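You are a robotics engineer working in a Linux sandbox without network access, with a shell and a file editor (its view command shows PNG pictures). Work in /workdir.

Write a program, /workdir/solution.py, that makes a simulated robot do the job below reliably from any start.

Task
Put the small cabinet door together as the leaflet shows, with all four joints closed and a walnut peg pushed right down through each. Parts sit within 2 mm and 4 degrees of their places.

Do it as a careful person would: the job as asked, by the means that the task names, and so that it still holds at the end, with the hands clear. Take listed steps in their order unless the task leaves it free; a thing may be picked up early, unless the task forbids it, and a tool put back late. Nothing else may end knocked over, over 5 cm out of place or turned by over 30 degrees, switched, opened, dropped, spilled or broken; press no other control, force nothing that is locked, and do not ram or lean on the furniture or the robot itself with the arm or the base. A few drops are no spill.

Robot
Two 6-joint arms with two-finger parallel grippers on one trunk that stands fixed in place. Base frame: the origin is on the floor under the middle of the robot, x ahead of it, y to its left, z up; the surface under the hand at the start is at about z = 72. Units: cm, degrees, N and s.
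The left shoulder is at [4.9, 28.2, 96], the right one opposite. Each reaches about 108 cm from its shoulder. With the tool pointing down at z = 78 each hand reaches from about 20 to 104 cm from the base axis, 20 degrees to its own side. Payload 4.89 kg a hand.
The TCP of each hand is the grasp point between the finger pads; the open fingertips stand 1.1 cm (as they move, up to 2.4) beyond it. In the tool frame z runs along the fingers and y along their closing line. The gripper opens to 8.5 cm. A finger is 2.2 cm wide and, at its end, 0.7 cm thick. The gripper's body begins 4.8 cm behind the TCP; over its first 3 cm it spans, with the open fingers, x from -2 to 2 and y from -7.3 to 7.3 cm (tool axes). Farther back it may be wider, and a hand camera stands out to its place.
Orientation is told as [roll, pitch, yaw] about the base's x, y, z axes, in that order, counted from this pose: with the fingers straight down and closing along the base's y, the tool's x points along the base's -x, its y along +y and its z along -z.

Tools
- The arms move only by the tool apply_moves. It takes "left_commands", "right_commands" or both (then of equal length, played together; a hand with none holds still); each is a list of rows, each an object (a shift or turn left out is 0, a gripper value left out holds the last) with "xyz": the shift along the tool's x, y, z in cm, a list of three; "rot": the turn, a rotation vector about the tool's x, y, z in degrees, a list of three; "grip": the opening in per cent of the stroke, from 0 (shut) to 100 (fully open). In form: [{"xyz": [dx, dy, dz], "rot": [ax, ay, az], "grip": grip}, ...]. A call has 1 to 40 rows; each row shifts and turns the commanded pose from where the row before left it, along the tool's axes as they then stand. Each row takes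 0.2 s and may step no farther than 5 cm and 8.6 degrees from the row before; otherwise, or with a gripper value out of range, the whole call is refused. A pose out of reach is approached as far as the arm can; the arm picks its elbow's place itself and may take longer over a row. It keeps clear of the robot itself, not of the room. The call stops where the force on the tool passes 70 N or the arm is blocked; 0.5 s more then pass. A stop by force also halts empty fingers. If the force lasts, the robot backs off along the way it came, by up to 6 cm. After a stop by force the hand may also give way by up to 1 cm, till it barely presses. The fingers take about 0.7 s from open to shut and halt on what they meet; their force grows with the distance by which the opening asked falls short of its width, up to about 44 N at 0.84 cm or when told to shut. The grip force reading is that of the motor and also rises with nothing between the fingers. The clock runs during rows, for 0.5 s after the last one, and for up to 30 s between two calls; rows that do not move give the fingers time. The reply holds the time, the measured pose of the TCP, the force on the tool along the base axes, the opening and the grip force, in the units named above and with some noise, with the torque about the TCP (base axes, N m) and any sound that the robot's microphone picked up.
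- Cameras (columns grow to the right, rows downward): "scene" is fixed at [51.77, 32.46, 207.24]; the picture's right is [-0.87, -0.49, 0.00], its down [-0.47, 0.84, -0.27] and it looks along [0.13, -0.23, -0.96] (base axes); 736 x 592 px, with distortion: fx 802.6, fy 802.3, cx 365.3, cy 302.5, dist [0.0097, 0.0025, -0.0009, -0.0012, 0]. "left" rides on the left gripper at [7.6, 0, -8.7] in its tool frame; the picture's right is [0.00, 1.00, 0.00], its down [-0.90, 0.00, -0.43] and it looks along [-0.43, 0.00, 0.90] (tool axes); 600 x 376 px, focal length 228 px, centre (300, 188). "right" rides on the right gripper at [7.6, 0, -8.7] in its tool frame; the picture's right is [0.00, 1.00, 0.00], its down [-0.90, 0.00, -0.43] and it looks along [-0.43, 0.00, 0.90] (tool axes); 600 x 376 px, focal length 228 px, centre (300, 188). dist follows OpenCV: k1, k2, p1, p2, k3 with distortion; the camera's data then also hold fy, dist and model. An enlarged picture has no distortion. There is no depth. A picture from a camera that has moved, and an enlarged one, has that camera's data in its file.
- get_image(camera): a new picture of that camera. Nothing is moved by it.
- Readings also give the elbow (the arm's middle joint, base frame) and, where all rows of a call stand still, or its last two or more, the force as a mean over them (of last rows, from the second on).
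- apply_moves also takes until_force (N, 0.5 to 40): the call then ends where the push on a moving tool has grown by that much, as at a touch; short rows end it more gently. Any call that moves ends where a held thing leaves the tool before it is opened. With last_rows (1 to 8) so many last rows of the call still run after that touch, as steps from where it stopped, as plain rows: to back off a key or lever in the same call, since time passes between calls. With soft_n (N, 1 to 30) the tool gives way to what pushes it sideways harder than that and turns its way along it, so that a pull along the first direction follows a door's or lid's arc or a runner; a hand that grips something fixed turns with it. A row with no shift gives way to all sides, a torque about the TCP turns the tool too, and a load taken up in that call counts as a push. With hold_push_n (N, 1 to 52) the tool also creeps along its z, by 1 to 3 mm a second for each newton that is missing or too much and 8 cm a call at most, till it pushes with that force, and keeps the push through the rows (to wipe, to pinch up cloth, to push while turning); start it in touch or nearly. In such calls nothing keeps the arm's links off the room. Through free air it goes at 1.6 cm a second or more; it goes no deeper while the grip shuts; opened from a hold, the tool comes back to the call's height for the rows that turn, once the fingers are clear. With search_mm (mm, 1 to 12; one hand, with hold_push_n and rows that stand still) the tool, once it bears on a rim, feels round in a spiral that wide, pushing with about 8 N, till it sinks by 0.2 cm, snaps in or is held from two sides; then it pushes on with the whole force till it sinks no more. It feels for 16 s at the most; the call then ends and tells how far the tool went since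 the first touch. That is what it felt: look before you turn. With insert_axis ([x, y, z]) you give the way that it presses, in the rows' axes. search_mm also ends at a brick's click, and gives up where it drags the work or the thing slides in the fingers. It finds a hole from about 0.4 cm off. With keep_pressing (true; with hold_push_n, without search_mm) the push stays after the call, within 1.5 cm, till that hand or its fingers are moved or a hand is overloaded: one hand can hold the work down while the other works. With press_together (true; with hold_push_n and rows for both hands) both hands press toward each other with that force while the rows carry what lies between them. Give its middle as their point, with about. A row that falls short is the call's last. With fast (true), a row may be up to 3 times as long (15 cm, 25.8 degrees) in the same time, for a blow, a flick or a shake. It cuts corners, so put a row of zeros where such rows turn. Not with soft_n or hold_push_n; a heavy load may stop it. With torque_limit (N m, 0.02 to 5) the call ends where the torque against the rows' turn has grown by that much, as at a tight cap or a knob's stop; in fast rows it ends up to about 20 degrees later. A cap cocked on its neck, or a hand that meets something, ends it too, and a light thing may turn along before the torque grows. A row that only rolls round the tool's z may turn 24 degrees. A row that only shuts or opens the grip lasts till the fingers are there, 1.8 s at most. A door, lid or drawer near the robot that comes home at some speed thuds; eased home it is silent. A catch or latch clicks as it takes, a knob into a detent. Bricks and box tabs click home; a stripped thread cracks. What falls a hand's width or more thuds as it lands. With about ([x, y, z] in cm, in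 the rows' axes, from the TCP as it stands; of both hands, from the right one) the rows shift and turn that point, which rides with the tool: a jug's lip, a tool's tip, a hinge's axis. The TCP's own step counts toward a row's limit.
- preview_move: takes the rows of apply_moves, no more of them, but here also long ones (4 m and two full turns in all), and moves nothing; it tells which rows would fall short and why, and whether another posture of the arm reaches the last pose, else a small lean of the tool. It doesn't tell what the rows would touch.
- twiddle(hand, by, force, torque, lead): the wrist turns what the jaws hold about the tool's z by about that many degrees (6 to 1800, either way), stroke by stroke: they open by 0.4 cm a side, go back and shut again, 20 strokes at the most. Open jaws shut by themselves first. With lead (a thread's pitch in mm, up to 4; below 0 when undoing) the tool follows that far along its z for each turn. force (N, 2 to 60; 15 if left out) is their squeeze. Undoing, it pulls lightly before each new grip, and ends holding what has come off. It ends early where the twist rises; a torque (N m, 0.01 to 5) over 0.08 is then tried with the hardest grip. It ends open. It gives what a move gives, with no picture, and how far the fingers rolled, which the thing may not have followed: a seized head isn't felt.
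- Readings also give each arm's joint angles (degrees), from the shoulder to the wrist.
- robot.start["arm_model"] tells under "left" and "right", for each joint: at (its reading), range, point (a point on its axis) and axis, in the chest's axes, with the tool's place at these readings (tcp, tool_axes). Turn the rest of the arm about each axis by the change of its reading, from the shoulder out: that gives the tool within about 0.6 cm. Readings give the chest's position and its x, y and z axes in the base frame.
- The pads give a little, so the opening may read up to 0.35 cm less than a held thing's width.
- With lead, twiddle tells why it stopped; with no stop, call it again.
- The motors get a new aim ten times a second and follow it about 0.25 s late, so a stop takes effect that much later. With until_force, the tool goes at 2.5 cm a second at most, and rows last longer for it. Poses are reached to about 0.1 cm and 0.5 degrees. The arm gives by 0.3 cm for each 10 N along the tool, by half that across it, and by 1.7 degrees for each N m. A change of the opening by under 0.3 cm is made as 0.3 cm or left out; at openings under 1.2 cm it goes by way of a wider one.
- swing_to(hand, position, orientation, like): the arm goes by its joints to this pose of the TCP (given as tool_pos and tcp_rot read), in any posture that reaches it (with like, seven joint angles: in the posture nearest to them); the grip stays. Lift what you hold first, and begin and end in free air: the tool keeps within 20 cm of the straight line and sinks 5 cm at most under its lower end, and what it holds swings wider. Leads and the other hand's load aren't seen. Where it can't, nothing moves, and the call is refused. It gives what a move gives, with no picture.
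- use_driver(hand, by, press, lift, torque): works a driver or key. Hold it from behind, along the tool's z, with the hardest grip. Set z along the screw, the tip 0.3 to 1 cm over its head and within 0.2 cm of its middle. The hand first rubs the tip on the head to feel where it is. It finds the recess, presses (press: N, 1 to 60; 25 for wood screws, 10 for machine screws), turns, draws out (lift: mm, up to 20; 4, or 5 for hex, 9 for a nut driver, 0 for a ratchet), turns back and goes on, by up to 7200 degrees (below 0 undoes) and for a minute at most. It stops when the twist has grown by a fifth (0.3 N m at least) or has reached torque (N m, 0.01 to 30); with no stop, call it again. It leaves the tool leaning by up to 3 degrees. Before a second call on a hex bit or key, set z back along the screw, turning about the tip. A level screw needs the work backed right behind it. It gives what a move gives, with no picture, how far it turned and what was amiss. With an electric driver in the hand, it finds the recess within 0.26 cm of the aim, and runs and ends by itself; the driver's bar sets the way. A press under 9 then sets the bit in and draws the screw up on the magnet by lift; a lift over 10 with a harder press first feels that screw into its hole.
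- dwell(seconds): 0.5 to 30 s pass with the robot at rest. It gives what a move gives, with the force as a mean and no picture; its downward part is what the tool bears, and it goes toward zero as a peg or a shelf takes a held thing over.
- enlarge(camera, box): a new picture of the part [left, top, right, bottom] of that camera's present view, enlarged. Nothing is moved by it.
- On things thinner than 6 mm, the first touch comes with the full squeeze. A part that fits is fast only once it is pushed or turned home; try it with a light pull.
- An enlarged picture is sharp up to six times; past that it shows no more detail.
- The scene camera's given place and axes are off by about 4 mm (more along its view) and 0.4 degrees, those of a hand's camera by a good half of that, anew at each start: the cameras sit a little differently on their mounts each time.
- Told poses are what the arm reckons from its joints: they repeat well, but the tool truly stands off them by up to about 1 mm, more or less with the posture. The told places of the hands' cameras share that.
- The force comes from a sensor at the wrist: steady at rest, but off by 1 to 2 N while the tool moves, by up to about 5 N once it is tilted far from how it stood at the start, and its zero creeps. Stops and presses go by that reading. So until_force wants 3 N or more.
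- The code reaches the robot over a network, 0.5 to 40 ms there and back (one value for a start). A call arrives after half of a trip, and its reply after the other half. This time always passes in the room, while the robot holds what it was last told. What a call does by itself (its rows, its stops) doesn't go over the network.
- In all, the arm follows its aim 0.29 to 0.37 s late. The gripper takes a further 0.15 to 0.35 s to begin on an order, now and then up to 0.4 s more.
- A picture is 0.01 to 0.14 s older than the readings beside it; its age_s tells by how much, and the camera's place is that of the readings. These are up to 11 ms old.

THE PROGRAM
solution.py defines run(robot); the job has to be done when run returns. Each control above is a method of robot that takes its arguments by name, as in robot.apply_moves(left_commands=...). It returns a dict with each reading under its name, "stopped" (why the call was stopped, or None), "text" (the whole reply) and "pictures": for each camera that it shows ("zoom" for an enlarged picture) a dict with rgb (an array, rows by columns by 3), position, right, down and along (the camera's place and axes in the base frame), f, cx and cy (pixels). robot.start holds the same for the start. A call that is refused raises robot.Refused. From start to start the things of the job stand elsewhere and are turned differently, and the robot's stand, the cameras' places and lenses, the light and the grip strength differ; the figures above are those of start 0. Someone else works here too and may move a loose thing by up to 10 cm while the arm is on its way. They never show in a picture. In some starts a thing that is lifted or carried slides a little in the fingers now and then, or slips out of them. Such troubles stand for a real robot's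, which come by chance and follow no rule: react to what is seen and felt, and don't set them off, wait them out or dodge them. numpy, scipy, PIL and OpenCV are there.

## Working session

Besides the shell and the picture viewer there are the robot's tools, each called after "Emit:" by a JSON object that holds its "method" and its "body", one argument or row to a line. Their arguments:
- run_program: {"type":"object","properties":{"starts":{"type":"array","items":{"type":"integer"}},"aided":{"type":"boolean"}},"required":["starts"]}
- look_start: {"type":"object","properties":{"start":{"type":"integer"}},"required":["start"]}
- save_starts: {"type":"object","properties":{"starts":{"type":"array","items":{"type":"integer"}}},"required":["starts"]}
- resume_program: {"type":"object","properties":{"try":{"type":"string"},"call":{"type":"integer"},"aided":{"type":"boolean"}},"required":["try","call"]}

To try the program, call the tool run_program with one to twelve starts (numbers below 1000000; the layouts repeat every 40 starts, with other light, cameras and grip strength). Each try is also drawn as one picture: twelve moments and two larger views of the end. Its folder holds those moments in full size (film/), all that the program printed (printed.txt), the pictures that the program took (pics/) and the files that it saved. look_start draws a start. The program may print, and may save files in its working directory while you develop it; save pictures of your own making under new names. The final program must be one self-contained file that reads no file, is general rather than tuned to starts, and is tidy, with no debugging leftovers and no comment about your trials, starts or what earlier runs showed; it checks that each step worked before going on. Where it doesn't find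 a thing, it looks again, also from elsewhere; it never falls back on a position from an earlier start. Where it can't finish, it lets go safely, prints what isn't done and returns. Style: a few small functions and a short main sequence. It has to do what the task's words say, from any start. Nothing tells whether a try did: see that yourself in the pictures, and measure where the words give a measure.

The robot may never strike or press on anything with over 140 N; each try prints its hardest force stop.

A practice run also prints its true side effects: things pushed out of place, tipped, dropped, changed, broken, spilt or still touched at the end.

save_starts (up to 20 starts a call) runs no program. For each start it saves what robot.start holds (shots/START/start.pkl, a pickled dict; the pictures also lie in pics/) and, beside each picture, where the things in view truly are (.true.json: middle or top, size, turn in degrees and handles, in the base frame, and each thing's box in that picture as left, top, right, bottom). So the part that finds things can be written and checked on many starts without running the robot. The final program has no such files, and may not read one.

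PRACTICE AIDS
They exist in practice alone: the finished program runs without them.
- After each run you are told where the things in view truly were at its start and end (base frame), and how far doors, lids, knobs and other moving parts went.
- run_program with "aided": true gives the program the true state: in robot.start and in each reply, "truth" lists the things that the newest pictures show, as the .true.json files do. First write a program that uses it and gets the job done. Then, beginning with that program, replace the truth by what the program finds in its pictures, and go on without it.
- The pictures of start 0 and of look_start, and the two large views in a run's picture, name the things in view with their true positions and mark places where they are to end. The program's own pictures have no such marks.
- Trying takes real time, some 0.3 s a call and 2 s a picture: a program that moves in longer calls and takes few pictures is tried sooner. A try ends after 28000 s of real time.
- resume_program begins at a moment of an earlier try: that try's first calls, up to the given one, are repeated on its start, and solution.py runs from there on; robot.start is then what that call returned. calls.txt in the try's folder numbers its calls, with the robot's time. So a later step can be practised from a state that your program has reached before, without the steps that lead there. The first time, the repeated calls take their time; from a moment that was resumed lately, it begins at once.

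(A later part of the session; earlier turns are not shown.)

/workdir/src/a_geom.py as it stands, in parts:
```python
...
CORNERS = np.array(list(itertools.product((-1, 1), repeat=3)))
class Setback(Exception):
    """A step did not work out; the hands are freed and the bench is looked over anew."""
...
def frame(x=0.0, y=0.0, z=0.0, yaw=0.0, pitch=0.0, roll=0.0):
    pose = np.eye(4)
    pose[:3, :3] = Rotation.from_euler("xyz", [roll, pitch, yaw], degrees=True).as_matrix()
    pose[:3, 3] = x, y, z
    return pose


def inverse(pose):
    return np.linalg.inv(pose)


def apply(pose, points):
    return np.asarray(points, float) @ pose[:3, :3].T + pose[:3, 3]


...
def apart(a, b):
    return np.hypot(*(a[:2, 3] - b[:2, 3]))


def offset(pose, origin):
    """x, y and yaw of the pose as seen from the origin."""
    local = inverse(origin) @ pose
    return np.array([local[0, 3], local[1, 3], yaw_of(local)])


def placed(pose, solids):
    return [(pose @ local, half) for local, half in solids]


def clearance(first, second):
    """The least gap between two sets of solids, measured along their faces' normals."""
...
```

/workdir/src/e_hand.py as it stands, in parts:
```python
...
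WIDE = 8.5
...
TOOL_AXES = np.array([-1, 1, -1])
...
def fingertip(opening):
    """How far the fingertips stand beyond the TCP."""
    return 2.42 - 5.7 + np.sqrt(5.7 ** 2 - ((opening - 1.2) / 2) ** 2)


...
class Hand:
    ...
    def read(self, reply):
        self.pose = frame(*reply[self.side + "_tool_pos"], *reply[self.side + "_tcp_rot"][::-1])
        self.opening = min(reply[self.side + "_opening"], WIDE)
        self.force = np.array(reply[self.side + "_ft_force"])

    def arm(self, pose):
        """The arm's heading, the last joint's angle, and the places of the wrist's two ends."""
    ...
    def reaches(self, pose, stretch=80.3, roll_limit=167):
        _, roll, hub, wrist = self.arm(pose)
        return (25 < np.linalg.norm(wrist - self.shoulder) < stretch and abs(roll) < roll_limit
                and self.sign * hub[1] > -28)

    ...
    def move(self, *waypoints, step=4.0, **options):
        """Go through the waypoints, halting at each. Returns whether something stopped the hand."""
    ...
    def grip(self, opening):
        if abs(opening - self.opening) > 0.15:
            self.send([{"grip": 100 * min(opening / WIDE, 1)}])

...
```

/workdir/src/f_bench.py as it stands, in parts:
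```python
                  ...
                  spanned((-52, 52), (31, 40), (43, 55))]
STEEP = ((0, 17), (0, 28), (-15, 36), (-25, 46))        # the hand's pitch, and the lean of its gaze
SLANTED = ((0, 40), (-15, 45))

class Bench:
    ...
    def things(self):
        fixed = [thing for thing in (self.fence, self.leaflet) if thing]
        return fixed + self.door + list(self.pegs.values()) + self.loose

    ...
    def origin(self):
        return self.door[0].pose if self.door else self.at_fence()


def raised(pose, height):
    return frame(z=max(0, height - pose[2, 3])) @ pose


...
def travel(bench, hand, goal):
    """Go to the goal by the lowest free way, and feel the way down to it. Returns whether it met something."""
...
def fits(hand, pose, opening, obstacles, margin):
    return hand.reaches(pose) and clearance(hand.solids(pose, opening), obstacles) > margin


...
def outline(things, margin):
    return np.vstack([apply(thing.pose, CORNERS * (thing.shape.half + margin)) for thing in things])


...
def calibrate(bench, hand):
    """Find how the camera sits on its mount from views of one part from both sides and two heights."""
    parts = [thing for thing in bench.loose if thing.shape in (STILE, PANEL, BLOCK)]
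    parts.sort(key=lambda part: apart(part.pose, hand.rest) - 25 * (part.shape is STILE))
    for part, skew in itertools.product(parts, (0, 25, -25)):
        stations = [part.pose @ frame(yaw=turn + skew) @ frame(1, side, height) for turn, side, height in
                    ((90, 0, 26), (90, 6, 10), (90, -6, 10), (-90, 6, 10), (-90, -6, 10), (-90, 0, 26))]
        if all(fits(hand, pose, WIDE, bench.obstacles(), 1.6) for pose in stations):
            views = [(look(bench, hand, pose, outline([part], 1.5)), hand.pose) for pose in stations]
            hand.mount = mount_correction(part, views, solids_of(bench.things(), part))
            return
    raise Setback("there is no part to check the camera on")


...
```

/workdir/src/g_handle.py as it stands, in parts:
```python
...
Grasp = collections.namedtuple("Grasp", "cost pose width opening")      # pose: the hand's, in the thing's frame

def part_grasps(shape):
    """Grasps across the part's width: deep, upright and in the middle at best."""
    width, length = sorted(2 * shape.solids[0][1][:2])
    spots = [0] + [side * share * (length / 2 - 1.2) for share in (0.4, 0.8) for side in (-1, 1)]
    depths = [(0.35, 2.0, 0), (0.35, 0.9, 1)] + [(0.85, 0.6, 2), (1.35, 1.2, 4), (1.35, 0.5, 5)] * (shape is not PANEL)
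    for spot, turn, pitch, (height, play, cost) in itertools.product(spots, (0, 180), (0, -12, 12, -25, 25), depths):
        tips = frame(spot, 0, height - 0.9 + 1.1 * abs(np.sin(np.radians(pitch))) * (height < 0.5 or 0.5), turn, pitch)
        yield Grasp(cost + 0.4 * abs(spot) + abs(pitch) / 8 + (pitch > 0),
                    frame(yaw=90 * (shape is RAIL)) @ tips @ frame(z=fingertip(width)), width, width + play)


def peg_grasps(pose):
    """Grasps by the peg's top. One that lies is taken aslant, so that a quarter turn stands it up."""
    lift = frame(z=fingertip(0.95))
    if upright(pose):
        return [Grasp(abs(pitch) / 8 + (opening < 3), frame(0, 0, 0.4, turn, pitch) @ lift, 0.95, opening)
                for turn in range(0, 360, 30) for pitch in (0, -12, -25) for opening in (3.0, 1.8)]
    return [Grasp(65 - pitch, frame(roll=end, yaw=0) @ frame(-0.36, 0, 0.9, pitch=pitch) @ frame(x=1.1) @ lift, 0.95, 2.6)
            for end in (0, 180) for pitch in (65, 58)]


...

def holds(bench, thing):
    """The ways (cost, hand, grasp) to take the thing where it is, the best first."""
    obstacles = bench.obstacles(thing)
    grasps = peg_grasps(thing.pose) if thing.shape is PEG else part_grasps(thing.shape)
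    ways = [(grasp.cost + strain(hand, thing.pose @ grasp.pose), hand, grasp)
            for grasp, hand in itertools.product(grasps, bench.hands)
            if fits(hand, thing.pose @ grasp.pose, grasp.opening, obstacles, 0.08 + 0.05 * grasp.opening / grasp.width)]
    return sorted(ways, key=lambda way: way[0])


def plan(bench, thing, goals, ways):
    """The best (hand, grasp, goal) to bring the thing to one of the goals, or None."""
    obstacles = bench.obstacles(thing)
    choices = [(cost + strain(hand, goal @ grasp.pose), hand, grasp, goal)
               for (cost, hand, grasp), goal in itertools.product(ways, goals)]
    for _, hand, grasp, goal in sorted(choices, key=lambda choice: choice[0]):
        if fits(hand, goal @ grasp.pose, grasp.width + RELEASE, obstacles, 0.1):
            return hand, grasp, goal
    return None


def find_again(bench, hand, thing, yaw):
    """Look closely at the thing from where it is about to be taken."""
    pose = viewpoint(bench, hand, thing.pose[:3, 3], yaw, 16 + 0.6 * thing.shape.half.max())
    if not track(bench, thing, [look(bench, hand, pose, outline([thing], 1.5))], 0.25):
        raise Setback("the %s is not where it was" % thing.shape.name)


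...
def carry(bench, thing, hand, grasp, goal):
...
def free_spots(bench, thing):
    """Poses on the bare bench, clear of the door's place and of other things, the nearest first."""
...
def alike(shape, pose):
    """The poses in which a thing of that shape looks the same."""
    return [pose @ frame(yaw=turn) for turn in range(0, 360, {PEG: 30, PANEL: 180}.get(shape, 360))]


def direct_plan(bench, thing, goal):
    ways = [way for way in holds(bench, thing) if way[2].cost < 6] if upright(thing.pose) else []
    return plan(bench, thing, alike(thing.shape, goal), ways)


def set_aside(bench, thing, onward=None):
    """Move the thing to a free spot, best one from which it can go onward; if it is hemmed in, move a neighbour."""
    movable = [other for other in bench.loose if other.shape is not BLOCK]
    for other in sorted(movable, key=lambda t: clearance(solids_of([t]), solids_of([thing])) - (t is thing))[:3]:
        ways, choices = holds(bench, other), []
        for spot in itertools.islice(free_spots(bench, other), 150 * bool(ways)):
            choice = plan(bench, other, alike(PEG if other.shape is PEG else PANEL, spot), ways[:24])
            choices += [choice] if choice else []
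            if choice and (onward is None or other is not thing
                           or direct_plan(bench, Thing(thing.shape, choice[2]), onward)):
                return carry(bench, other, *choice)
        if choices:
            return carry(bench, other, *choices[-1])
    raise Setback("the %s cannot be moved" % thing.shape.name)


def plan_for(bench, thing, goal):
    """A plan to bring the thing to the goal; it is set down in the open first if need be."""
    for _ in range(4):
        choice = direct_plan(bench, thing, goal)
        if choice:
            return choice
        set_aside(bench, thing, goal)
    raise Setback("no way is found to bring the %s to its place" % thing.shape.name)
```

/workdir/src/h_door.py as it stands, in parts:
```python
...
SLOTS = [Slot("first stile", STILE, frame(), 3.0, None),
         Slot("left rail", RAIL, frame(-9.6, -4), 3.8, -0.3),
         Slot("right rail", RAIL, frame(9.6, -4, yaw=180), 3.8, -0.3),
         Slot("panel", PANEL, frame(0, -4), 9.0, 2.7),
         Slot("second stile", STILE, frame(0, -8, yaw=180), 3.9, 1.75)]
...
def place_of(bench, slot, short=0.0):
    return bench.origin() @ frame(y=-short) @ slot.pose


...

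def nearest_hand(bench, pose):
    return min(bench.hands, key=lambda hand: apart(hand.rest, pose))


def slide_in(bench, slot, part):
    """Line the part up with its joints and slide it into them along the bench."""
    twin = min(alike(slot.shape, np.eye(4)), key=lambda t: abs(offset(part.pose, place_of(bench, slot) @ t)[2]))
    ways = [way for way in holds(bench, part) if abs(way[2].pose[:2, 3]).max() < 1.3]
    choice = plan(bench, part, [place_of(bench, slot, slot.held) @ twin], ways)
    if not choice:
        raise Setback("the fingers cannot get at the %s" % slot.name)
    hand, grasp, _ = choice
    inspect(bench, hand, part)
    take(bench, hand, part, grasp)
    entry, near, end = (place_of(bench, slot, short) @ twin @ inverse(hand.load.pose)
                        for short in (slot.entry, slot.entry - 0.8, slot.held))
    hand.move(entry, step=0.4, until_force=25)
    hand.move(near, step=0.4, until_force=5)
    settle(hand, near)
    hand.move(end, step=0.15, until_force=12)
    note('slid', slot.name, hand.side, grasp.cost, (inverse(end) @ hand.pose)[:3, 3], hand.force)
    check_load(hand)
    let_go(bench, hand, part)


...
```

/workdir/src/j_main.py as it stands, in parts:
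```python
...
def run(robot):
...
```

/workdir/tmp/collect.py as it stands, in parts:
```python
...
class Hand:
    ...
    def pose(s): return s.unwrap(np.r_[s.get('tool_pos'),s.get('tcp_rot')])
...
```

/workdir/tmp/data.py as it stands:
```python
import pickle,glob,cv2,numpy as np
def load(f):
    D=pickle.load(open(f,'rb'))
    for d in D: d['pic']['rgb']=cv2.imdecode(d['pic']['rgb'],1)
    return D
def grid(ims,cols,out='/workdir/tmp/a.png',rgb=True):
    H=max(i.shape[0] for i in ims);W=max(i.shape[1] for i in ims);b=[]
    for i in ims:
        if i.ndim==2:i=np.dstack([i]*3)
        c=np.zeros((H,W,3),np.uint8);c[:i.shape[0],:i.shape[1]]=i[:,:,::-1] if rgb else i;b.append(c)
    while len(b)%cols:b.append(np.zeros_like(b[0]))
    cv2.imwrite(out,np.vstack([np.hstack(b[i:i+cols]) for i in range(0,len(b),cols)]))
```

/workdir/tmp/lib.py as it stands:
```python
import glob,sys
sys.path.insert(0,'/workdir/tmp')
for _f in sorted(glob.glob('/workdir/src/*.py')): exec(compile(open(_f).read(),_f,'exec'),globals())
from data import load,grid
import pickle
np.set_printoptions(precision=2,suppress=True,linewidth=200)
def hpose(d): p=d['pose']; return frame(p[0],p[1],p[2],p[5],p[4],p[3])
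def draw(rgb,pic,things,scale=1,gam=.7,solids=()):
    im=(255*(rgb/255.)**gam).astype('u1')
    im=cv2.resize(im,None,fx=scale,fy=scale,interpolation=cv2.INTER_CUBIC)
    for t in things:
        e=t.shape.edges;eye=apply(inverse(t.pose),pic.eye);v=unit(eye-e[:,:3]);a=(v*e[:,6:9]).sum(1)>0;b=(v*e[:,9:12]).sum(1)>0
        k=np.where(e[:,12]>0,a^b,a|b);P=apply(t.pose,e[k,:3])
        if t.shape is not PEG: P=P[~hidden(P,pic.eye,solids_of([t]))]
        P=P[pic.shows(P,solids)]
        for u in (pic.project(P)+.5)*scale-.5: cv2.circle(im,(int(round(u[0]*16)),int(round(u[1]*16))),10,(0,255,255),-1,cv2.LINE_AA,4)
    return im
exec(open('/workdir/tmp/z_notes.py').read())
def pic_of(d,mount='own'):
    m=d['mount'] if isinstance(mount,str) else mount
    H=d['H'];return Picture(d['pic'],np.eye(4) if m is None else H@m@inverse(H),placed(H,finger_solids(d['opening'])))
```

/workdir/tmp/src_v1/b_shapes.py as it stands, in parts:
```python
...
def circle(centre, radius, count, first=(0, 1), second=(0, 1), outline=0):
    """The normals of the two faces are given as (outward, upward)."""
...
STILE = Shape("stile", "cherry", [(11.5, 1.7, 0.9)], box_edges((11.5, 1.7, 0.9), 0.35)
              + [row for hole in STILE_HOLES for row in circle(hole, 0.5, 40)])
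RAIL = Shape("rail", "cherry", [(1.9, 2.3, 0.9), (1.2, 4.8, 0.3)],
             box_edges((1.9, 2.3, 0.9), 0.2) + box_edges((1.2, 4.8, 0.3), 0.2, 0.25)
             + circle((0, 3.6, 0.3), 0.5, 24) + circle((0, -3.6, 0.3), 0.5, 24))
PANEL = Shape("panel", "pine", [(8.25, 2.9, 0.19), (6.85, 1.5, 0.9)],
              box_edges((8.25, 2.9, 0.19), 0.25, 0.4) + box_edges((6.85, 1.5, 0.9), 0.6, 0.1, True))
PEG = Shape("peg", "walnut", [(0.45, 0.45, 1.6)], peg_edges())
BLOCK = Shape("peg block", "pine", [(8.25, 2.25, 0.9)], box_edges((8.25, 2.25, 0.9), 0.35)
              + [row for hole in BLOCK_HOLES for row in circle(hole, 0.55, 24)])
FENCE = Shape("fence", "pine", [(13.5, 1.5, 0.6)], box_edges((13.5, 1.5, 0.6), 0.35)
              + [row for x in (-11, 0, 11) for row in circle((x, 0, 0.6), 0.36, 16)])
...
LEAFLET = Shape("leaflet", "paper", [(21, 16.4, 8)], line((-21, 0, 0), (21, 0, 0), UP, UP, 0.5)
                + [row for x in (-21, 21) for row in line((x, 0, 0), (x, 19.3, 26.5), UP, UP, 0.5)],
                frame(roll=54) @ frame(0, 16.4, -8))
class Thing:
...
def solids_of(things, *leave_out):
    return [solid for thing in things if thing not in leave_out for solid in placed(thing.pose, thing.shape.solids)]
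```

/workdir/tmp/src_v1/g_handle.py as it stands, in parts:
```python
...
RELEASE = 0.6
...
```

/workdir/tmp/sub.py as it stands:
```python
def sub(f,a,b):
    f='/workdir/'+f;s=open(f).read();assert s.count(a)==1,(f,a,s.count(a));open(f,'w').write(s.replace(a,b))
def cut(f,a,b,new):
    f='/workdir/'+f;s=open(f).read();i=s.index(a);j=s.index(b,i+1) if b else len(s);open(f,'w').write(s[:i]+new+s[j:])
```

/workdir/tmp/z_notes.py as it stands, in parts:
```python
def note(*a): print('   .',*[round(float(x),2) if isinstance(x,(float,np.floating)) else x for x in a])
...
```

```bash
cd /workdir; cat > tmp/sim.py <<'E'
from lib import *
import time,io,traceback
LAY=pickle.load(open('tmp/layouts.pkl','rb'))
SH={'door stile':STILE,'door rail':RAIL,'raised panel':PANEL,'walnut peg':PEG,'peg block':BLOCK}
def layout(s):
    f,l,T=LAY[s%30];r=np.random.default_rng(s)
    th=[Thing(SH[o['name']],frame(*o['centre'],o['yaw'])) for o in T if o['name'] in SH]
    fence,leaf=Thing(FENCE,f),Thing(LEAFLET,l)
    if s>=30:   # scatter further
        for t in r.permutation(th):
            if t.shape is BLOCK or t.pose[2,3]>74: continue
            for k in range(50):
                d=r.uniform(0,10);a=r.uniform(0,7)
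                p=frame(t.pose[0,3]+d*np.cos(a),t.pose[1,3]+d*np.sin(a),t.pose[2,3],r.uniform(-180,180))
                c=apply(inverse(f)@p,CORNERS*t.shape.half)
                if clearance(placed(p,t.shape.solids),solids_of(th+[fence,leaf],t))>1.5 and c[:,1].min()>-33 and np.hypot(*p[:2,3])<max(100,np.hypot(*t.pose[:2,3])) and (inverse(l)@p)[1,3]<max(-6,(inverse(l)@t.pose)[1,3]):
                    t.pose=p;break
    return fence,leaf,th
class R:
    class Refused(Exception):pass
    def __init__(s,n): s.start=pickle.load(open(f'shots/{n%30}/start.pkl','rb'))
def send(self,rows,**o):
    W['calls']+=1
    for r in rows:
        if 'grip' in r:
            self.opening=r['grip']*WIDE/100
            if r['grip']==0 and W.get('w'): self.opening=W.pop('w')
        else:
            m=np.eye(4);m[:3,3]=TOOL_AXES*r['xyz'];m[:3,:3]=Rotation.from_rotvec(TOOL_AXES*r['rot'],degrees=True).as_matrix()
            self.pose=self.pose@m
            if not self.reaches(self.pose,81.4,175): W['far']+=1
    return False
Hand.send=send
class P: n=0
def picture(self,points=None): W['pics']+=1;return P()
Hand.picture=picture
_take=take
def take(bench,hand,thing,grasp): W['w']=grasp.width;W['takes']+=1;_take(bench,hand,thing,grasp)
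def see_load(h,p):pass
def track(bench,t,p,d):
    if t.shape is RAIL and (t in bench.door or True) and bench.door:
        x,y,yaw=offset(t.pose,bench.origin())
        if abs(abs(x)-9.6)<.1 and -4<y<-3.6: t.pose=bench.origin()@frame(x,-4,0,yaw)
    if t.shape is PANEL and t in bench.door: t.pose=place_of(bench,SLOTS[3])
    return True
def find_fence(p): return W['fence']
def find_leaflet(p,f): return W['leaf']
def find_part(shape,p,known,a):
    c=[t for t in W['things'] if t not in known and (t.shape is shape or shape is PANEL and t.shape is BLOCK)]
    return c[0] if c else None
def find_peg(p,known,a): return find_part(PEG,p,known,a)
def mount_correction(*a): return np.eye(4)
def groove_darkness(rail,p,s):
    t=min((t for t in W['things'] if t.shape is RAIL),key=lambda t:apart(t.pose,rail))
    return .4 if abs(offset(rail,t.pose)[2])<90 else -.08
def aim_peg(bench,hand,joint,goal): return goal@inverse(hand.load.pose)
def press_peg(bench,hand,joint):
    hand.move(frame(z=3)@hand.pose);hand.grip(0);return True
def note_survey(b):pass
def note_door(b,p):pass
def one(s,verbose=False):
    global W
    f,l,th=layout(s);W=dict(fence=f,leaf=l,things=th,calls=0,pics=0,far=0,takes=0)
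    o=io.StringIO();t=time.time()
    with contextlib.redirect_stdout(o):
        try: run(R(s))
        except Exception: traceback.print_exc(file=o)
    L=o.getvalue().split('\n')
    print(s,'OK' if any('together' in x for x in L) else 'FAIL',{k:W[k] for k in('calls','pics','far','takes')},round(time.time()-t),dict(collections.Counter(x for x in L if x[:3] in('Set','Tra','Not'))),flush=True)
    if verbose: print(o.getvalue())
ATTEMPTS=4
if __name__=='__main__':
    a=[int(x) for x in sys.argv[1:]]
    if len(a)==1: one(a[0],True)
    else:
        for s in range(*a): one(s)
E
(python3 tmp/sim.py 0 30 2 > tmp/s0.txt & python3 tmp/sim.py 1 30 2 > tmp/s1.txt; wait); sort -n tmp/s0.txt tmp/s1.txt
```

```text
0 FAIL {'calls': 4, 'pics': 4, 'far': 0, 'takes': 0} 0 {'Traceback (most recent call last):': 1}
1 FAIL {'calls': 4, 'pics': 4, 'far': 0, 'takes': 0} 0 {'Traceback (most recent call last):': 1}
2 FAIL {'calls': 4, 'pics': 4, 'far': 0, 'takes': 0} 0 {'Traceback (most recent call last):': 1}
3 FAIL {'calls': 4, 'pics': 4, 'far': 0, 'takes': 0} 0 {'Traceback (most recent call last):': 1}
4 FAIL {'calls': 4, 'pics': 4, 'far': 0, 'takes': 0} 0 {'Traceback (most recent call last):': 1}
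5 FAIL {'calls': 4, 'pics': 4, 'far': 0, 'takes': 0} 0 {'Traceback (most recent call last):': 1}
6 FAIL {'calls': 4, 'pics': 4, 'far': 0, 'takes': 0} 0 {'Traceback (most recent call last):': 1}
7 FAIL {'calls': 4, 'pics': 4, 'far': 0, 'takes': 0} 0 {'Traceback (most recent call last):': 1}
8 FAIL {'calls': 4, 'pics': 4, 'far': 0, 'takes': 0} 0 {'Traceback (most recent call last):': 1}
9 FAIL {'calls': 4, 'pics': 4, 'far': 0, 'takes': 0} 0 {'Traceback (most recent call last):': 1}
10 FAIL {'calls': 4, 'pics': 4, 'far': 0, 'takes': 0} 0 {'Traceback (most recent call last):': 1}
11 FAIL {'calls': 4, 'pics': 4, 'far': 0, 'takes': 0} 0 {'Traceback (most recent call last):': 1}
12 FAIL {'calls': 4, 'pics': 4, 'far': 0, 'takes': 0} 0 {'Traceback (most recent call last):': 1}
13 FAIL {'calls': 4, 'pics': 4, 'far': 0, 'takes': 0} 0 {'Traceback (most recent call last):': 1}
14 FAIL {'calls': 4, 'pics': 4, 'far': 0, 'takes': 0} 0 {'Traceback (most recent call last):': 1}
15 FAIL {'calls': 4, 'pics': 4, 'far': 0, 'takes': 0} 0 {'Traceback (most recent call last):': 1}
16 FAIL {'calls': 4, 'pics': 4, 'far': 0, 'takes': 0} 0 {'Traceback (most recent call last):': 1}
17 FAIL {'calls': 4, 'pics': 4, 'far': 0, 'takes': 0} 0 {'Traceback (most recent call last):': 1}
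18 FAIL {'calls': 4, 'pics': 4, 'far': 0, 'takes': 0} 0 {'Traceback (most recent call last):': 1}
19 FAIL {'calls': 4, 'pics': 4, 'far': 0, 'takes': 0} 0 {'Traceback (most recent call last):': 1}
20 FAIL {'calls': 4, 'pics': 4, 'far': 0, 'takes': 0} 0 {'Traceback (most recent call last):': 1}
21 FAIL {'calls': 4, 'pics': 4, 'far': 0, 'takes': 0} 0 {'Traceback (most recent call last):': 1}
22 FAIL {'calls': 4, 'pics': 4, 'far': 0, 'takes': 0} 0 {'Traceback (most recent call last):': 1}
23 FAIL {'calls': 4, 'pics': 4, 'far': 0, 'takes': 0} 0 {'Traceback (most recent call last):': 1}
24 FAIL {'calls': 4, 'pics': 4, 'far': 0, 'takes': 0} 0 {'Traceback (most recent call last):': 1}
25 FAIL {'calls': 4, 'pics': 4, 'far': 0, 'takes': 0} 0 {'Traceback (most recent call last):': 1}
26 FAIL {'calls': 4, 'pics': 4, 'far': 0, 'takes': 0} 0 {'Traceback (most recent call last):': 1}
27 FAIL {'calls': 4, 'pics': 4, 'far': 0, 'takes': 0} 0 {'Traceback (most recent call last):': 1}
28 FAIL {'calls': 4, 'pics': 4, 'far': 0, 'takes': 0} 0 {'Traceback (most recent call last):': 1}
29 FAIL {'calls': 4, 'pics': 4, 'far': 0, 'takes': 0} 0 {'Traceback (most recent call last):': 1}
```

```bash
cd /workdir; python3 tmp/sim.py 1 | tail -20
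```

```text
Traceback (most recent call last):
  File "/workdir/tmp/sim.py", line 66, in one
    try: run(R(s))
         ~~~^^^^^^
  File "/workdir/src/j_main.py", line 37, in run
    build(bench)
    ~~~~~^^^^^^^
  File "/workdir/src/j_main.py", line 18, in build
    survey(bench)
    ~~~~~~^^^^^^^
  File "/workdir/src/f_bench.py", line 103, in survey
    fence = find_fence(pictures)
  File "/workdir/src/d_find.py", line 62, in find_fence
    score, x, y, yaw = best_match(plan_view(pictures, "pine", height, []), [FENCE.half], range(-180, 0, 3),
                                  ~~~~~~~~~^^^^^^^^^^^^^^^^^^^^^^^^^^^^^^
  File "/workdir/src/d_find.py", line 13, in plan_view
    pixels = picture.project(points)
             ^^^^^^^^^^^^^^^
AttributeError: 'P' object has no attribute 'project'
```

```bash
cd /workdir; sed -i "1s/.*/exec(open('\/workdir\/tmp\/lib.py').read())/" tmp/sim.py; export OMP_NUM_THREADS=1 OPENBLAS_NUM_THREADS=1; (python3 tmp/sim.py 0 30 2 > tmp/s0.txt & python3 tmp/sim.py 1 30 2 > tmp/s1.txt; wait); sort -n tmp/s0.txt tmp/s1.txt
```

```text
0 FAIL {'calls': 288, 'pics': 103, 'far': 0, 'takes': 19} 5 {'Setback: no way is found to bring the rail to its place': 4}
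1 OK {'calls': 231, 'pics': 59, 'far': 0, 'takes': 15} 3 {}
2 OK {'calls': 219, 'pics': 57, 'far': 0, 'takes': 14} 3 {}
3 FAIL {'calls': 50, 'pics': 34, 'far': 0, 'takes': 0} 0 {'Setback: there is no part to check the camera on': 4}
4 OK {'calls': 209, 'pics': 55, 'far': 0, 'takes': 13} 3 {}
5 OK {'calls': 240, 'pics': 61, 'far': 0, 'takes': 16} 3 {}
6 FAIL {'calls': 274, 'pics': 93, 'far': 0, 'takes': 16} 3 {'Setback: there is no free way for the hand': 4}
7 FAIL {'calls': 295, 'pics': 92, 'far': 0, 'takes': 17} 3 {'Setback: there is no free way for the hand': 4}
8 OK {'calls': 203, 'pics': 55, 'far': 0, 'takes': 13} 3 {}
9 FAIL {'calls': 264, 'pics': 101, 'far': 0, 'takes': 18} 6 {'Setback: no way is found to bring the rail to its place': 4}
10 OK {'calls': 238, 'pics': 60, 'far': 0, 'takes': 16} 3 {}
11 FAIL {'calls': 259, 'pics': 91, 'far': 0, 'takes': 15} 3 {'Setback: there is no free way for the hand': 4}
12 OK {'calls': 215, 'pics': 57, 'far': 0, 'takes': 14} 2 {}
13 OK {'calls': 228, 'pics': 59, 'far': 0, 'takes': 15} 3 {}
14 OK {'calls': 216, 'pics': 56, 'far': 0, 'takes': 14} 2 {}
15 OK {'calls': 239, 'pics': 61, 'far': 0, 'takes': 16} 3 {}
16 OK {'calls': 226, 'pics': 59, 'far': 0, 'takes': 15} 3 {}
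17 OK {'calls': 233, 'pics': 61, 'far': 0, 'takes': 16} 3 {}
18 OK {'calls': 224, 'pics': 59, 'far': 0, 'takes': 15} 3 {}
19 OK {'calls': 229, 'pics': 58, 'far': 0, 'takes': 15} 3 {}
20 OK {'calls': 220, 'pics': 57, 'far': 0, 'takes': 14} 3 {}
21 OK {'calls': 230, 'pics': 59, 'far': 0, 'takes': 15} 3 {}
22 FAIL {'calls': 315, 'pics': 109, 'far': 0, 'takes': 22} 4 {'Setback: no way is found to bring the panel to its place': 4}
23 FAIL {'calls': 263, 'pics': 90, 'far': 0, 'takes': 15} 3 {'Setback: there is no free way for the hand': 4}
24 OK {'calls': 219, 'pics': 57, 'far': 0, 'takes': 14} 3 {}
25 OK {'calls': 215, 'pics': 57, 'far': 0, 'takes': 14} 3 {}
26 FAIL {'calls': 249, 'pics': 88, 'far': 0, 'takes': 13} 3 {'Setback: the peg cannot be moved': 4}
27 OK {'calls': 216, 'pics': 57, 'far': 0, 'takes': 14} 3 {}
28 FAIL {'calls': 239, 'pics': 87, 'far': 0, 'takes': 13} 3 {'Setback: there is no free way for the hand': 4}
29 OK {'calls': 218, 'pics': 57, 'far': 0, 'takes': 14} 3 {}
```

```bash
cd /workdir; export OMP_NUM_THREADS=1; for s in 0 6 7 9 11 22 23 26 28; do echo == $s; python3 tmp/sim.py $s | grep -E "SLOT|PEG|FETCH|Setback" | awk '/Setback/{print;exit}{print}' | tail -7; done
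```

```text
== 0
0 FAIL {'calls': 288, 'pics': 103, 'far': 0, 'takes': 19} 5 {'Setback: no way is found to bring the rail to its place': 4}
== 6
6 FAIL {'calls': 274, 'pics': 93, 'far': 0, 'takes': 16} 3 {'Setback: there is no free way for the hand': 4}
== 7
7 FAIL {'calls': 295, 'pics': 92, 'far': 0, 'takes': 17} 3 {'Setback: there is no free way for the hand': 4}
== 9
9 FAIL {'calls': 264, 'pics': 101, 'far': 0, 'takes': 18} 5 {'Setback: no way is found to bring the rail to its place': 4}
== 11
11 FAIL {'calls': 259, 'pics': 91, 'far': 0, 'takes': 15} 3 {'Setback: there is no free way for the hand': 4}
== 22
22 FAIL {'calls': 315, 'pics': 109, 'far': 0, 'takes': 22} 4 {'Setback: no way is found to bring the panel to its place': 4}
== 23
23 FAIL {'calls': 263, 'pics': 90, 'far': 0, 'takes': 15} 3 {'Setback: there is no free way for the hand': 4}
== 26
26 FAIL {'calls': 249, 'pics': 88, 'far': 0, 'takes': 13} 2 {'Setback: the peg cannot be moved': 4}
== 28
28 FAIL {'calls': 239, 'pics': 87, 'far': 0, 'takes': 13} 2 {'Setback: there is no free way for the hand': 4}
```

View /workdir/tmp/m0.png

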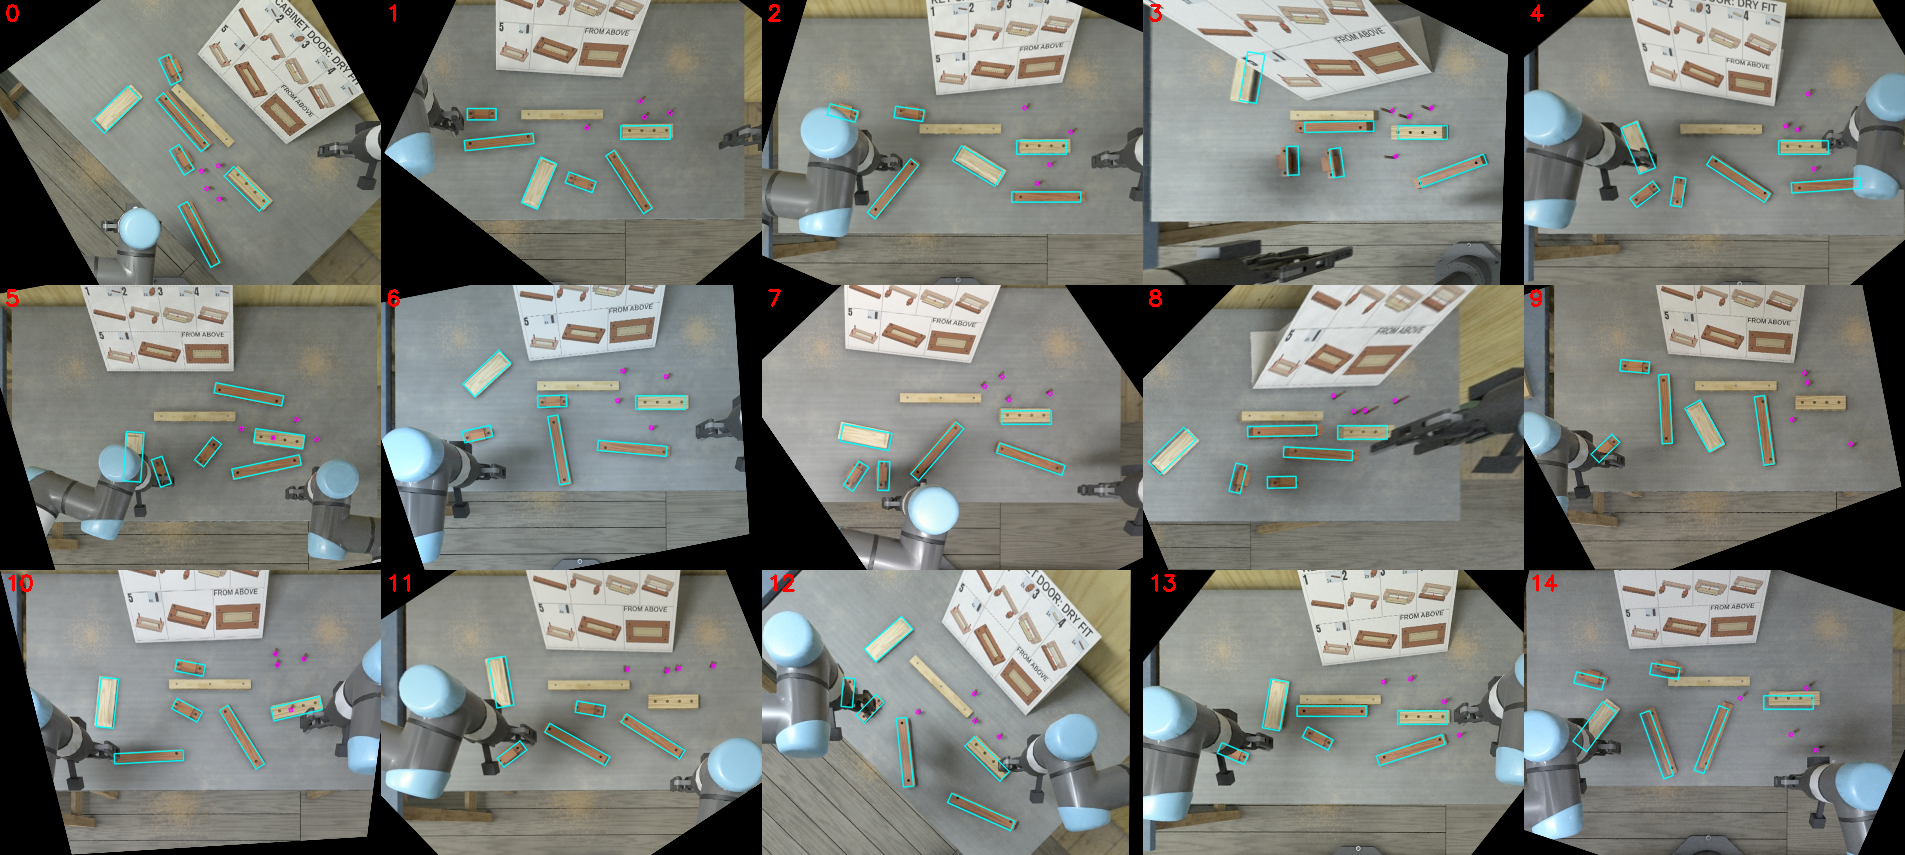

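```bash
cd /workdir; export OMP_NUM_THREADS=1; for s in 0 6 7 9 11 22 23 26 28; do echo == $s; python3 tmp/sim.py $s | tail -n +2| grep -E "SLOT|PEG|FETCH|Setback" | awk '/Setback/{print;exit}{print}' | tail -7; done
```

```text
== 0
   . FETCH stile right cost 0.0 [84.4  4.4] -> [82.24  2.03]
   . SLOT left rail 0
   . FETCH panel left cost 0.0 [88.6 26.5] -> [86.62 31.71]
   . FETCH panel left cost 0.0 [86.62 31.71] -> [90.86 31.69]
   . FETCH panel left cost 0.0 [90.86 31.69] -> [90.84 27.44]
   . FETCH panel left cost 0.0 [90.84 27.44] -> [90.86 31.69]
Setback: no way is found to bring the rail to its place
== 6
   . SLOT panel 0
   . FETCH panel left cost 0.0 [95.7 29.9] -> [75.32 -0.52]
   . SLOT second stile 0
   . FETCH stile right cost 0.0 [ 67.4  -21.55] -> [76.42 -0.52]
   . PEG 0 0
   . FETCH peg right cost 1.5 [ 96.5 -15.4] -> [87.88  9.13]
Setback: there is no free way for the hand
== 7
   . PEG 1 0
   . FETCH peg right cost 0.0 [ 86.9 -17.2] -> [83.81 -3.93]
   . PEG 2 0
   . FETCH peg right cost 1.5 [ 94.5 -15. ] -> [76.61 -3.92]
   . PEG 3 0
   . FETCH peg right cost 0.0 [ 88.9 -30.9] -> [76.62 15.28]
Setback: there is no free way for the hand
== 9
   . FETCH stile right cost 0.0 [ 76.7 -14.9] -> [85.28 -5.49]
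   . SLOT left rail 0
   . FETCH stile left cost 0.0 [83.8 18. ] -> [88.23 21.52]
   . FETCH stile left cost 0.0 [88.23 21.52] -> [85.23 18.51]
   . FETCH stile left cost 0.0 [85.23 18.51] -> [88.23 21.52]
   . FETCH stile left cost 0.0 [88.23 21.52] -> [85.23 18.51]
Setback: no way is found to bring the rail to its place
== 11
   . SLOT panel 0
   . FETCH panel left cost 0.0 [87.8 25.1] -> [70.59 -4.22]
   . SLOT second stile 0
   . FETCH stile right cost 0.0 [ 68.64 -31.22] -> [71.69 -4.21]
   . PEG 0 0
   . FETCH peg right cost 0.0 [ 92. -17.] -> [83.17  5.41]
Setback: there is no free way for the hand
== 22
   . FETCH rail left cost 0.0 [89.1 30.9] -> [79.14  0.06]
   . SLOT panel 0
   . FETCH peg right cost 0.0 [70.4 -1.8] -> [70.24 -7.16]
   . FETCH peg right cost 0.0 [70.24 -7.16] -> [ 66.   -11.41]
   . FETCH stile right cost 0.0 [55.  -7.5] -> [51.15 -9.3 ]
   . FETCH peg right cost 0.0 [ 66.   -11.41] -> [ 61.76 -15.65]
Setback: no way is found to bring the panel to its place
== 23
   . SLOT second stile 0
   . FETCH stile right cost 0.0 [ 70.3 -22. ] -> [76.91  4.9 ]
   . PEG 0 0
   . FETCH peg left cost 1.5 [ 85.6 -10.7] -> [88.38 14.53]
   . PEG 1 0
   . FETCH peg right cost 0.0 [ 90.6 -24.6] -> [88.43 -4.67]
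Setback: there is no free way for the hand
== 26
   . FETCH peg left cost 0.0 [ 79.52 -10.93] -> [88.04 19.7 ]
   . PEG 1 0
   . FETCH peg right cost 1.5 [ 92.3 -15.9] -> [88.09  0.5 ]
   . PEG 2 0
   . FETCH peg right cost 0.0 [ 91.1 -20.5] -> [80.89  0.48]
   . PEG 3 0
Setback: the peg cannot be moved
== 28
   . SLOT panel 0
   . FETCH panel left cost 0.0 [87.1 19.1] -> [71.45 -5.37]
   . SLOT second stile 0
   . FETCH stile right cost 0.0 [ 65.  -20.6] -> [72.55 -5.37]
   . PEG 0 0
   . FETCH peg right cost 0.0 [ 87.1 -21.9] -> [84.1   4.16]
Setback: there is no free way for the hand
```

```bash
cd /workdir; export OMP_NUM_THREADS=1; cat > tmp/simv.py <<'E'
import sys
a=[int(x) for x in sys.argv[1:]];sys.argv=sys.argv[:1];__name__='x'
exec(open('/workdir/tmp/sim.py').read())
ims=[]
def snap(bench,txt):
    k=4;im=np.full((95*k,130*k,3),200,np.uint8)
    def poly(p,h,c):
        P=apply(p,CORNERS*h);cv2.polylines(im,[cv2.convexHull(np.int32(np.c_[(65-P[:,1])*k,(125-P[:,0])*k]*16))],True,c,1,cv2.LINE_AA,4)
    for t in bench.things():
        for p,h in solids_of([t]): poly(p,h,{STILE:(160,0,0),RAIL:(220,90,0),PANEL:(0,120,0),PEG:(255,0,255)}.get(t.shape,(0,0,200)))
    poly(bench.fence.pose@frame(0,12),np.array((60,47,0)),(0,0,0))
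    for h in bench.hands: cv2.circle(im,(int((65-h.shoulder[1])*k),int((125-6)*k)),int(91.2*k),(120,120,120))
    cv2.putText(im,txt,(5,15),0,.45,(0,0,0));ims.append(im)
_fh=free_hands
def free_hands(bench):
    snap(bench,f'{CUR} door {len(bench.door)} pegs {len(bench.pegs)} {sys.exc_info()[1]}'[:70]);_fh(bench)
ATTEMPTS=1
for CUR in a: one(CUR)
grid(ims,3)
E
python3 tmp/simv.py 0 3 9 22 26
```

```text
0 FAIL {'calls': 113, 'pics': 43, 'far': 0, 'takes': 7} 2 {'Setback: no way is found to bring the rail to its place': 1}
3 FAIL {'calls': 8, 'pics': 4, 'far': 0, 'takes': 0} 0 {'Setback: there is no part to check the camera on': 1}
9 FAIL {'calls': 102, 'pics': 41, 'far': 0, 'takes': 6} 2 {'Setback: no way is found to bring the rail to its place': 1}
22 FAIL {'calls': 149, 'pics': 52, 'far': 0, 'takes': 10} 2 {'Setback: no way is found to bring the panel to its place': 1}
26 FAIL {'calls': 202, 'pics': 55, 'far': 0, 'takes': 13} 2 {'Setback: the peg cannot be moved': 1}
```

View /workdir/tmp/a.png

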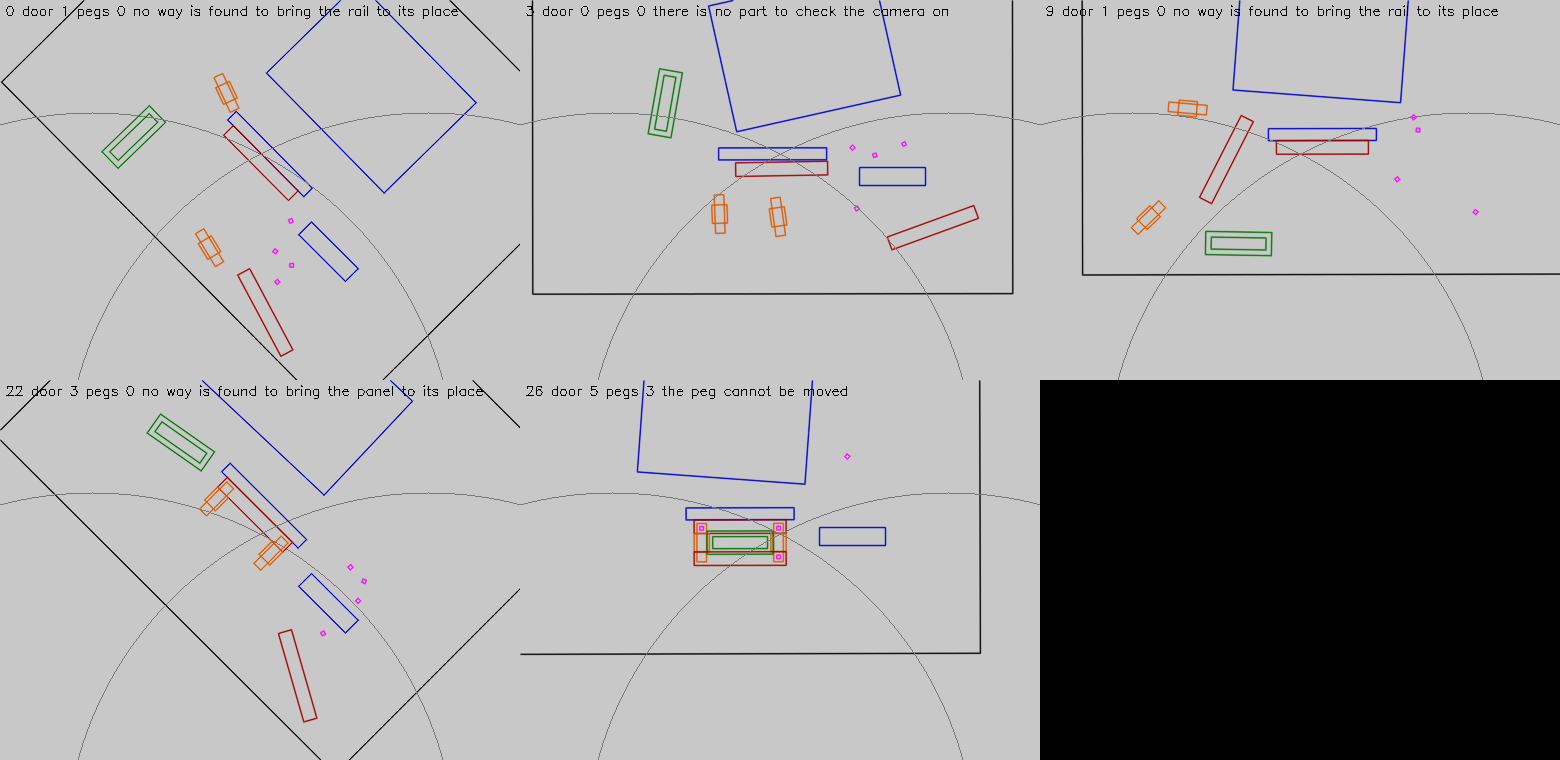

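```bash
cd /workdir; cat > tmp/e.py <<'E'
from sub import *
sub('src/f_bench.py',"STEEP = ((0, 17), (0, 28), (-15, 36), (-25, 46))        #","STEEP = ((0, 17), (0, 28), (-15, 36), (-25, 46), (-38, 58))     #")
sub('src/f_bench.py',"SLANTED = ((0, 40), (-15, 45))","SLANTED = ((0, 40), (-15, 45), (-30, 52))")
sub('src/f_bench.py',"""    parts = [thing for thing in bench.loose if thing.shape in (STILE, PANEL, BLOCK)]
    parts.sort(key=lambda part: apart(part.pose, hand.rest) - 25 * (part.shape is STILE))
    for part, skew in itertools.product(parts, (0, 25, -25)):
""","""    parts = [thing for thing in bench.loose if thing.shape is not PEG]
    parts.sort(key=lambda part: apart(part.pose, hand.rest) - 8 * part.shape.half.max())
    for part, skew in itertools.product(parts, (0, 25, -25, 50, -50)):
""")
sub('src/g_handle.py',"""    for spot, turn, pitch, (height, play, cost) in itertools.product(spots, (0, 180), (0, -12, 12, -25, 25), depths):
        tips = frame(spot, 0, height - 0.9 + 1.1 * abs(np.sin(np.radians(pitch))) * (height < 0.5 or 0.5), turn, pitch)
""","""    pitches = (0, -12, 12, -25, 25, -35, 35)
    for spot, turn, pitch, (height, play, cost) in itertools.product(spots, (0, 180), pitches, depths):
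        tips = frame(spot, 0, height - 0.9 + corner_drop(pitch) * (height < 0.5 or 0.5), turn, pitch)
""")
sub('src/g_handle.py',"def part_grasps",'''def corner_drop(pitch):
    """How far a corner of the fingertips lies below their middle when the hand leans."""
    return 1.1 * abs(np.sin(np.radians(pitch)))


def part_grasps''')
sub('src/g_handle.py',"""        return [Grasp(abs(pitch) / 8 + (opening < 3), frame(0, 0, 0.4, turn, pitch) @ lift, 0.95, opening)
                for turn in range(0, 360, 30) for pitch in (0, -12, -25) for opening in (3.0, 1.8)]
""","""        return [Grasp(abs(pitch) / 6 + (opening < 3), frame(0, 0, 0.4 + corner_drop(pitch) / 2, turn, pitch) @ lift,
                      0.95, opening)
                for turn in range(0, 360, 30) for pitch in (0, -12, -25, -36, -45, 36, 50) for opening in (3.0, 1.8)]
""")
sub('src/g_handle.py','''def holds(bench, thing):
    """The ways (cost, hand, grasp) to take the thing where it is, the best first."""
    obstacles = bench.obstacles(thing)
''','''def holds(bench, thing, *ignored):
    """The ways (cost, hand, grasp) to take the thing where it is, the best first."""
    obstacles = bench.obstacles(thing, *ignored)
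''')
sub('src/g_handle.py',"""        if fits(hand, goal @ grasp.pose, grasp.width + RELEASE, obstacles, 0.1):
""","""        if hand.reaches(goal @ grasp.pose, 79) and fits(hand, goal @ grasp.pose, grasp.width + RELEASE, obstacles, 0.1):
""")
cut('src/g_handle.py','def set_aside','def plan_for','''def shift(bench, thing, onward=None):
    """Carry the thing to a free spot, best one from which it can go onward. Returns whether that could be done."""
    ways, choice = holds(bench, thing)[:24], None
    for spot in itertools.islice(free_spots(bench, thing), 150 * bool(ways)):
        option = plan(bench, thing, alike(PEG if thing.shape is PEG else PANEL, spot), ways)
        choice = option or choice
        if option and (onward is None or direct_plan(bench, Thing(thing.shape, option[2]), onward)):
            break
    if choice:
        carry(bench, thing, *choice)
    return bool(choice)


def free_slides(bench, part):
    """Shifts along the bench by which the part touches nothing and ends in the open."""
    others = solids_of(bench.things(), part)
    gap = min(1.0, clearance(solids_of([part]), others) - 0.05)
    for length, angle in itertools.product((5, 9, 13, 17), np.radians(np.arange(0, 360, 15))):
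        way = [frame(d * np.cos(angle), d * np.sin(angle)) for d in range(1, length + 1, 2)]
        swept = [placed(step @ part.pose, part.shape.solids) for step in way]
        if clearance(swept[-1], others) > 2.2 and clearance(sum(swept, []), others) > gap:
            yield way[-1]


def drag(bench, part):
    """Draw the part nearer with the fingertips pressed on its top. Returns whether there was a way to do so."""
    hand, obstacles = nearest_hand(bench, part.pose), bench.obstacles(part)
    slides = sorted(free_slides(bench, part), key=lambda slide: apart(slide @ part.pose, frame(*hand.shoulder)))
    heading = hand.arm(part.pose)[0]
    for slide, pitch in itertools.product(slides, (0, -15, -25, -33, -40, -47)):
        touch = frame(0, 0, 0.9 + corner_drop(pitch), heading, pitch) @ frame(z=fingertip(0))
        start = frame(*part.pose[:3, 3]) @ touch
        if all(fits(hand, pose, 0, obstacles, 0.4) for pose in (start, slide @ start)):
            note('DRAG', part.shape.name, hand.side, pitch, part.pose[:2, 3], slide[:2, 3])
            find_again(bench, hand, part, heading)
            hand.grip(0)
            start = frame(*part.pose[:3, 3]) @ touch
            travel(bench, hand, frame(z=-0.2) @ start)
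            hand.move(frame(z=-0.3) @ start, slide @ frame(z=-0.3) @ start, step=0.5, until_force=35)
            note('dragged', hand.force, hand.pose[:3, 3] - (slide @ start)[:3, 3])
            part.pose = frame(*(hand.pose - start)[:2, 3]) @ part.pose
            hand.move(frame(z=3) @ hand.pose)
            find_again(bench, hand, part, heading, 0.7)
            return True
    return False


def set_aside(bench, thing, onward=None):
    """Move the thing into the open; if it is hemmed in, move a neighbour instead."""
    near = [other for other in bench.loose if other is not thing and other.shape is not BLOCK]
    near.sort(key=lambda other: clearance(solids_of([other]), solids_of([thing])))
    if shift(bench, thing, onward):
        return
    if thing.shape is not PEG and not holds(bench, thing, *near) and drag(bench, thing):
        return
    if not any(shift(bench, other) for other in near[:3]):
        raise Setback("the %s cannot be moved" % thing.shape.name)


''')
sub('src/g_handle.py','''def find_again(bench, hand, thing, yaw):''','''def find_again(bench, hand, thing, yaw, doubt=0.25):''')
sub('src/g_handle.py','''outline([thing], 1.5))], 0.25):''','''outline([thing], 6 * doubt))], doubt):''')
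cut('src/h_door.py','def nearest_hand','def slide_in','')
sub('src/f_bench.py','def raised','''def nearest_hand(bench, pose):
    return min(bench.hands, key=lambda hand: apart(hand.rest, pose))


def raised''')
sub('src/g_handle.py',"for _ in range(4):\n        choice = direct_plan","for _ in range(6):\n        choice = direct_plan")
E
python3 tmp/e.py; tmp/mk.sh; export OMP_NUM_THREADS=1 OPENBLAS_NUM_THREADS=1; (python3 tmp/sim.py 0 150 2 > tmp/s0.txt & python3 tmp/sim.py 1 150 2 > tmp/s1.txt; wait); sort -n tmp/s0.txt tmp/s1.txt | grep -v "OK.*'far': 0.*{}"
```

```text
(no output)
```

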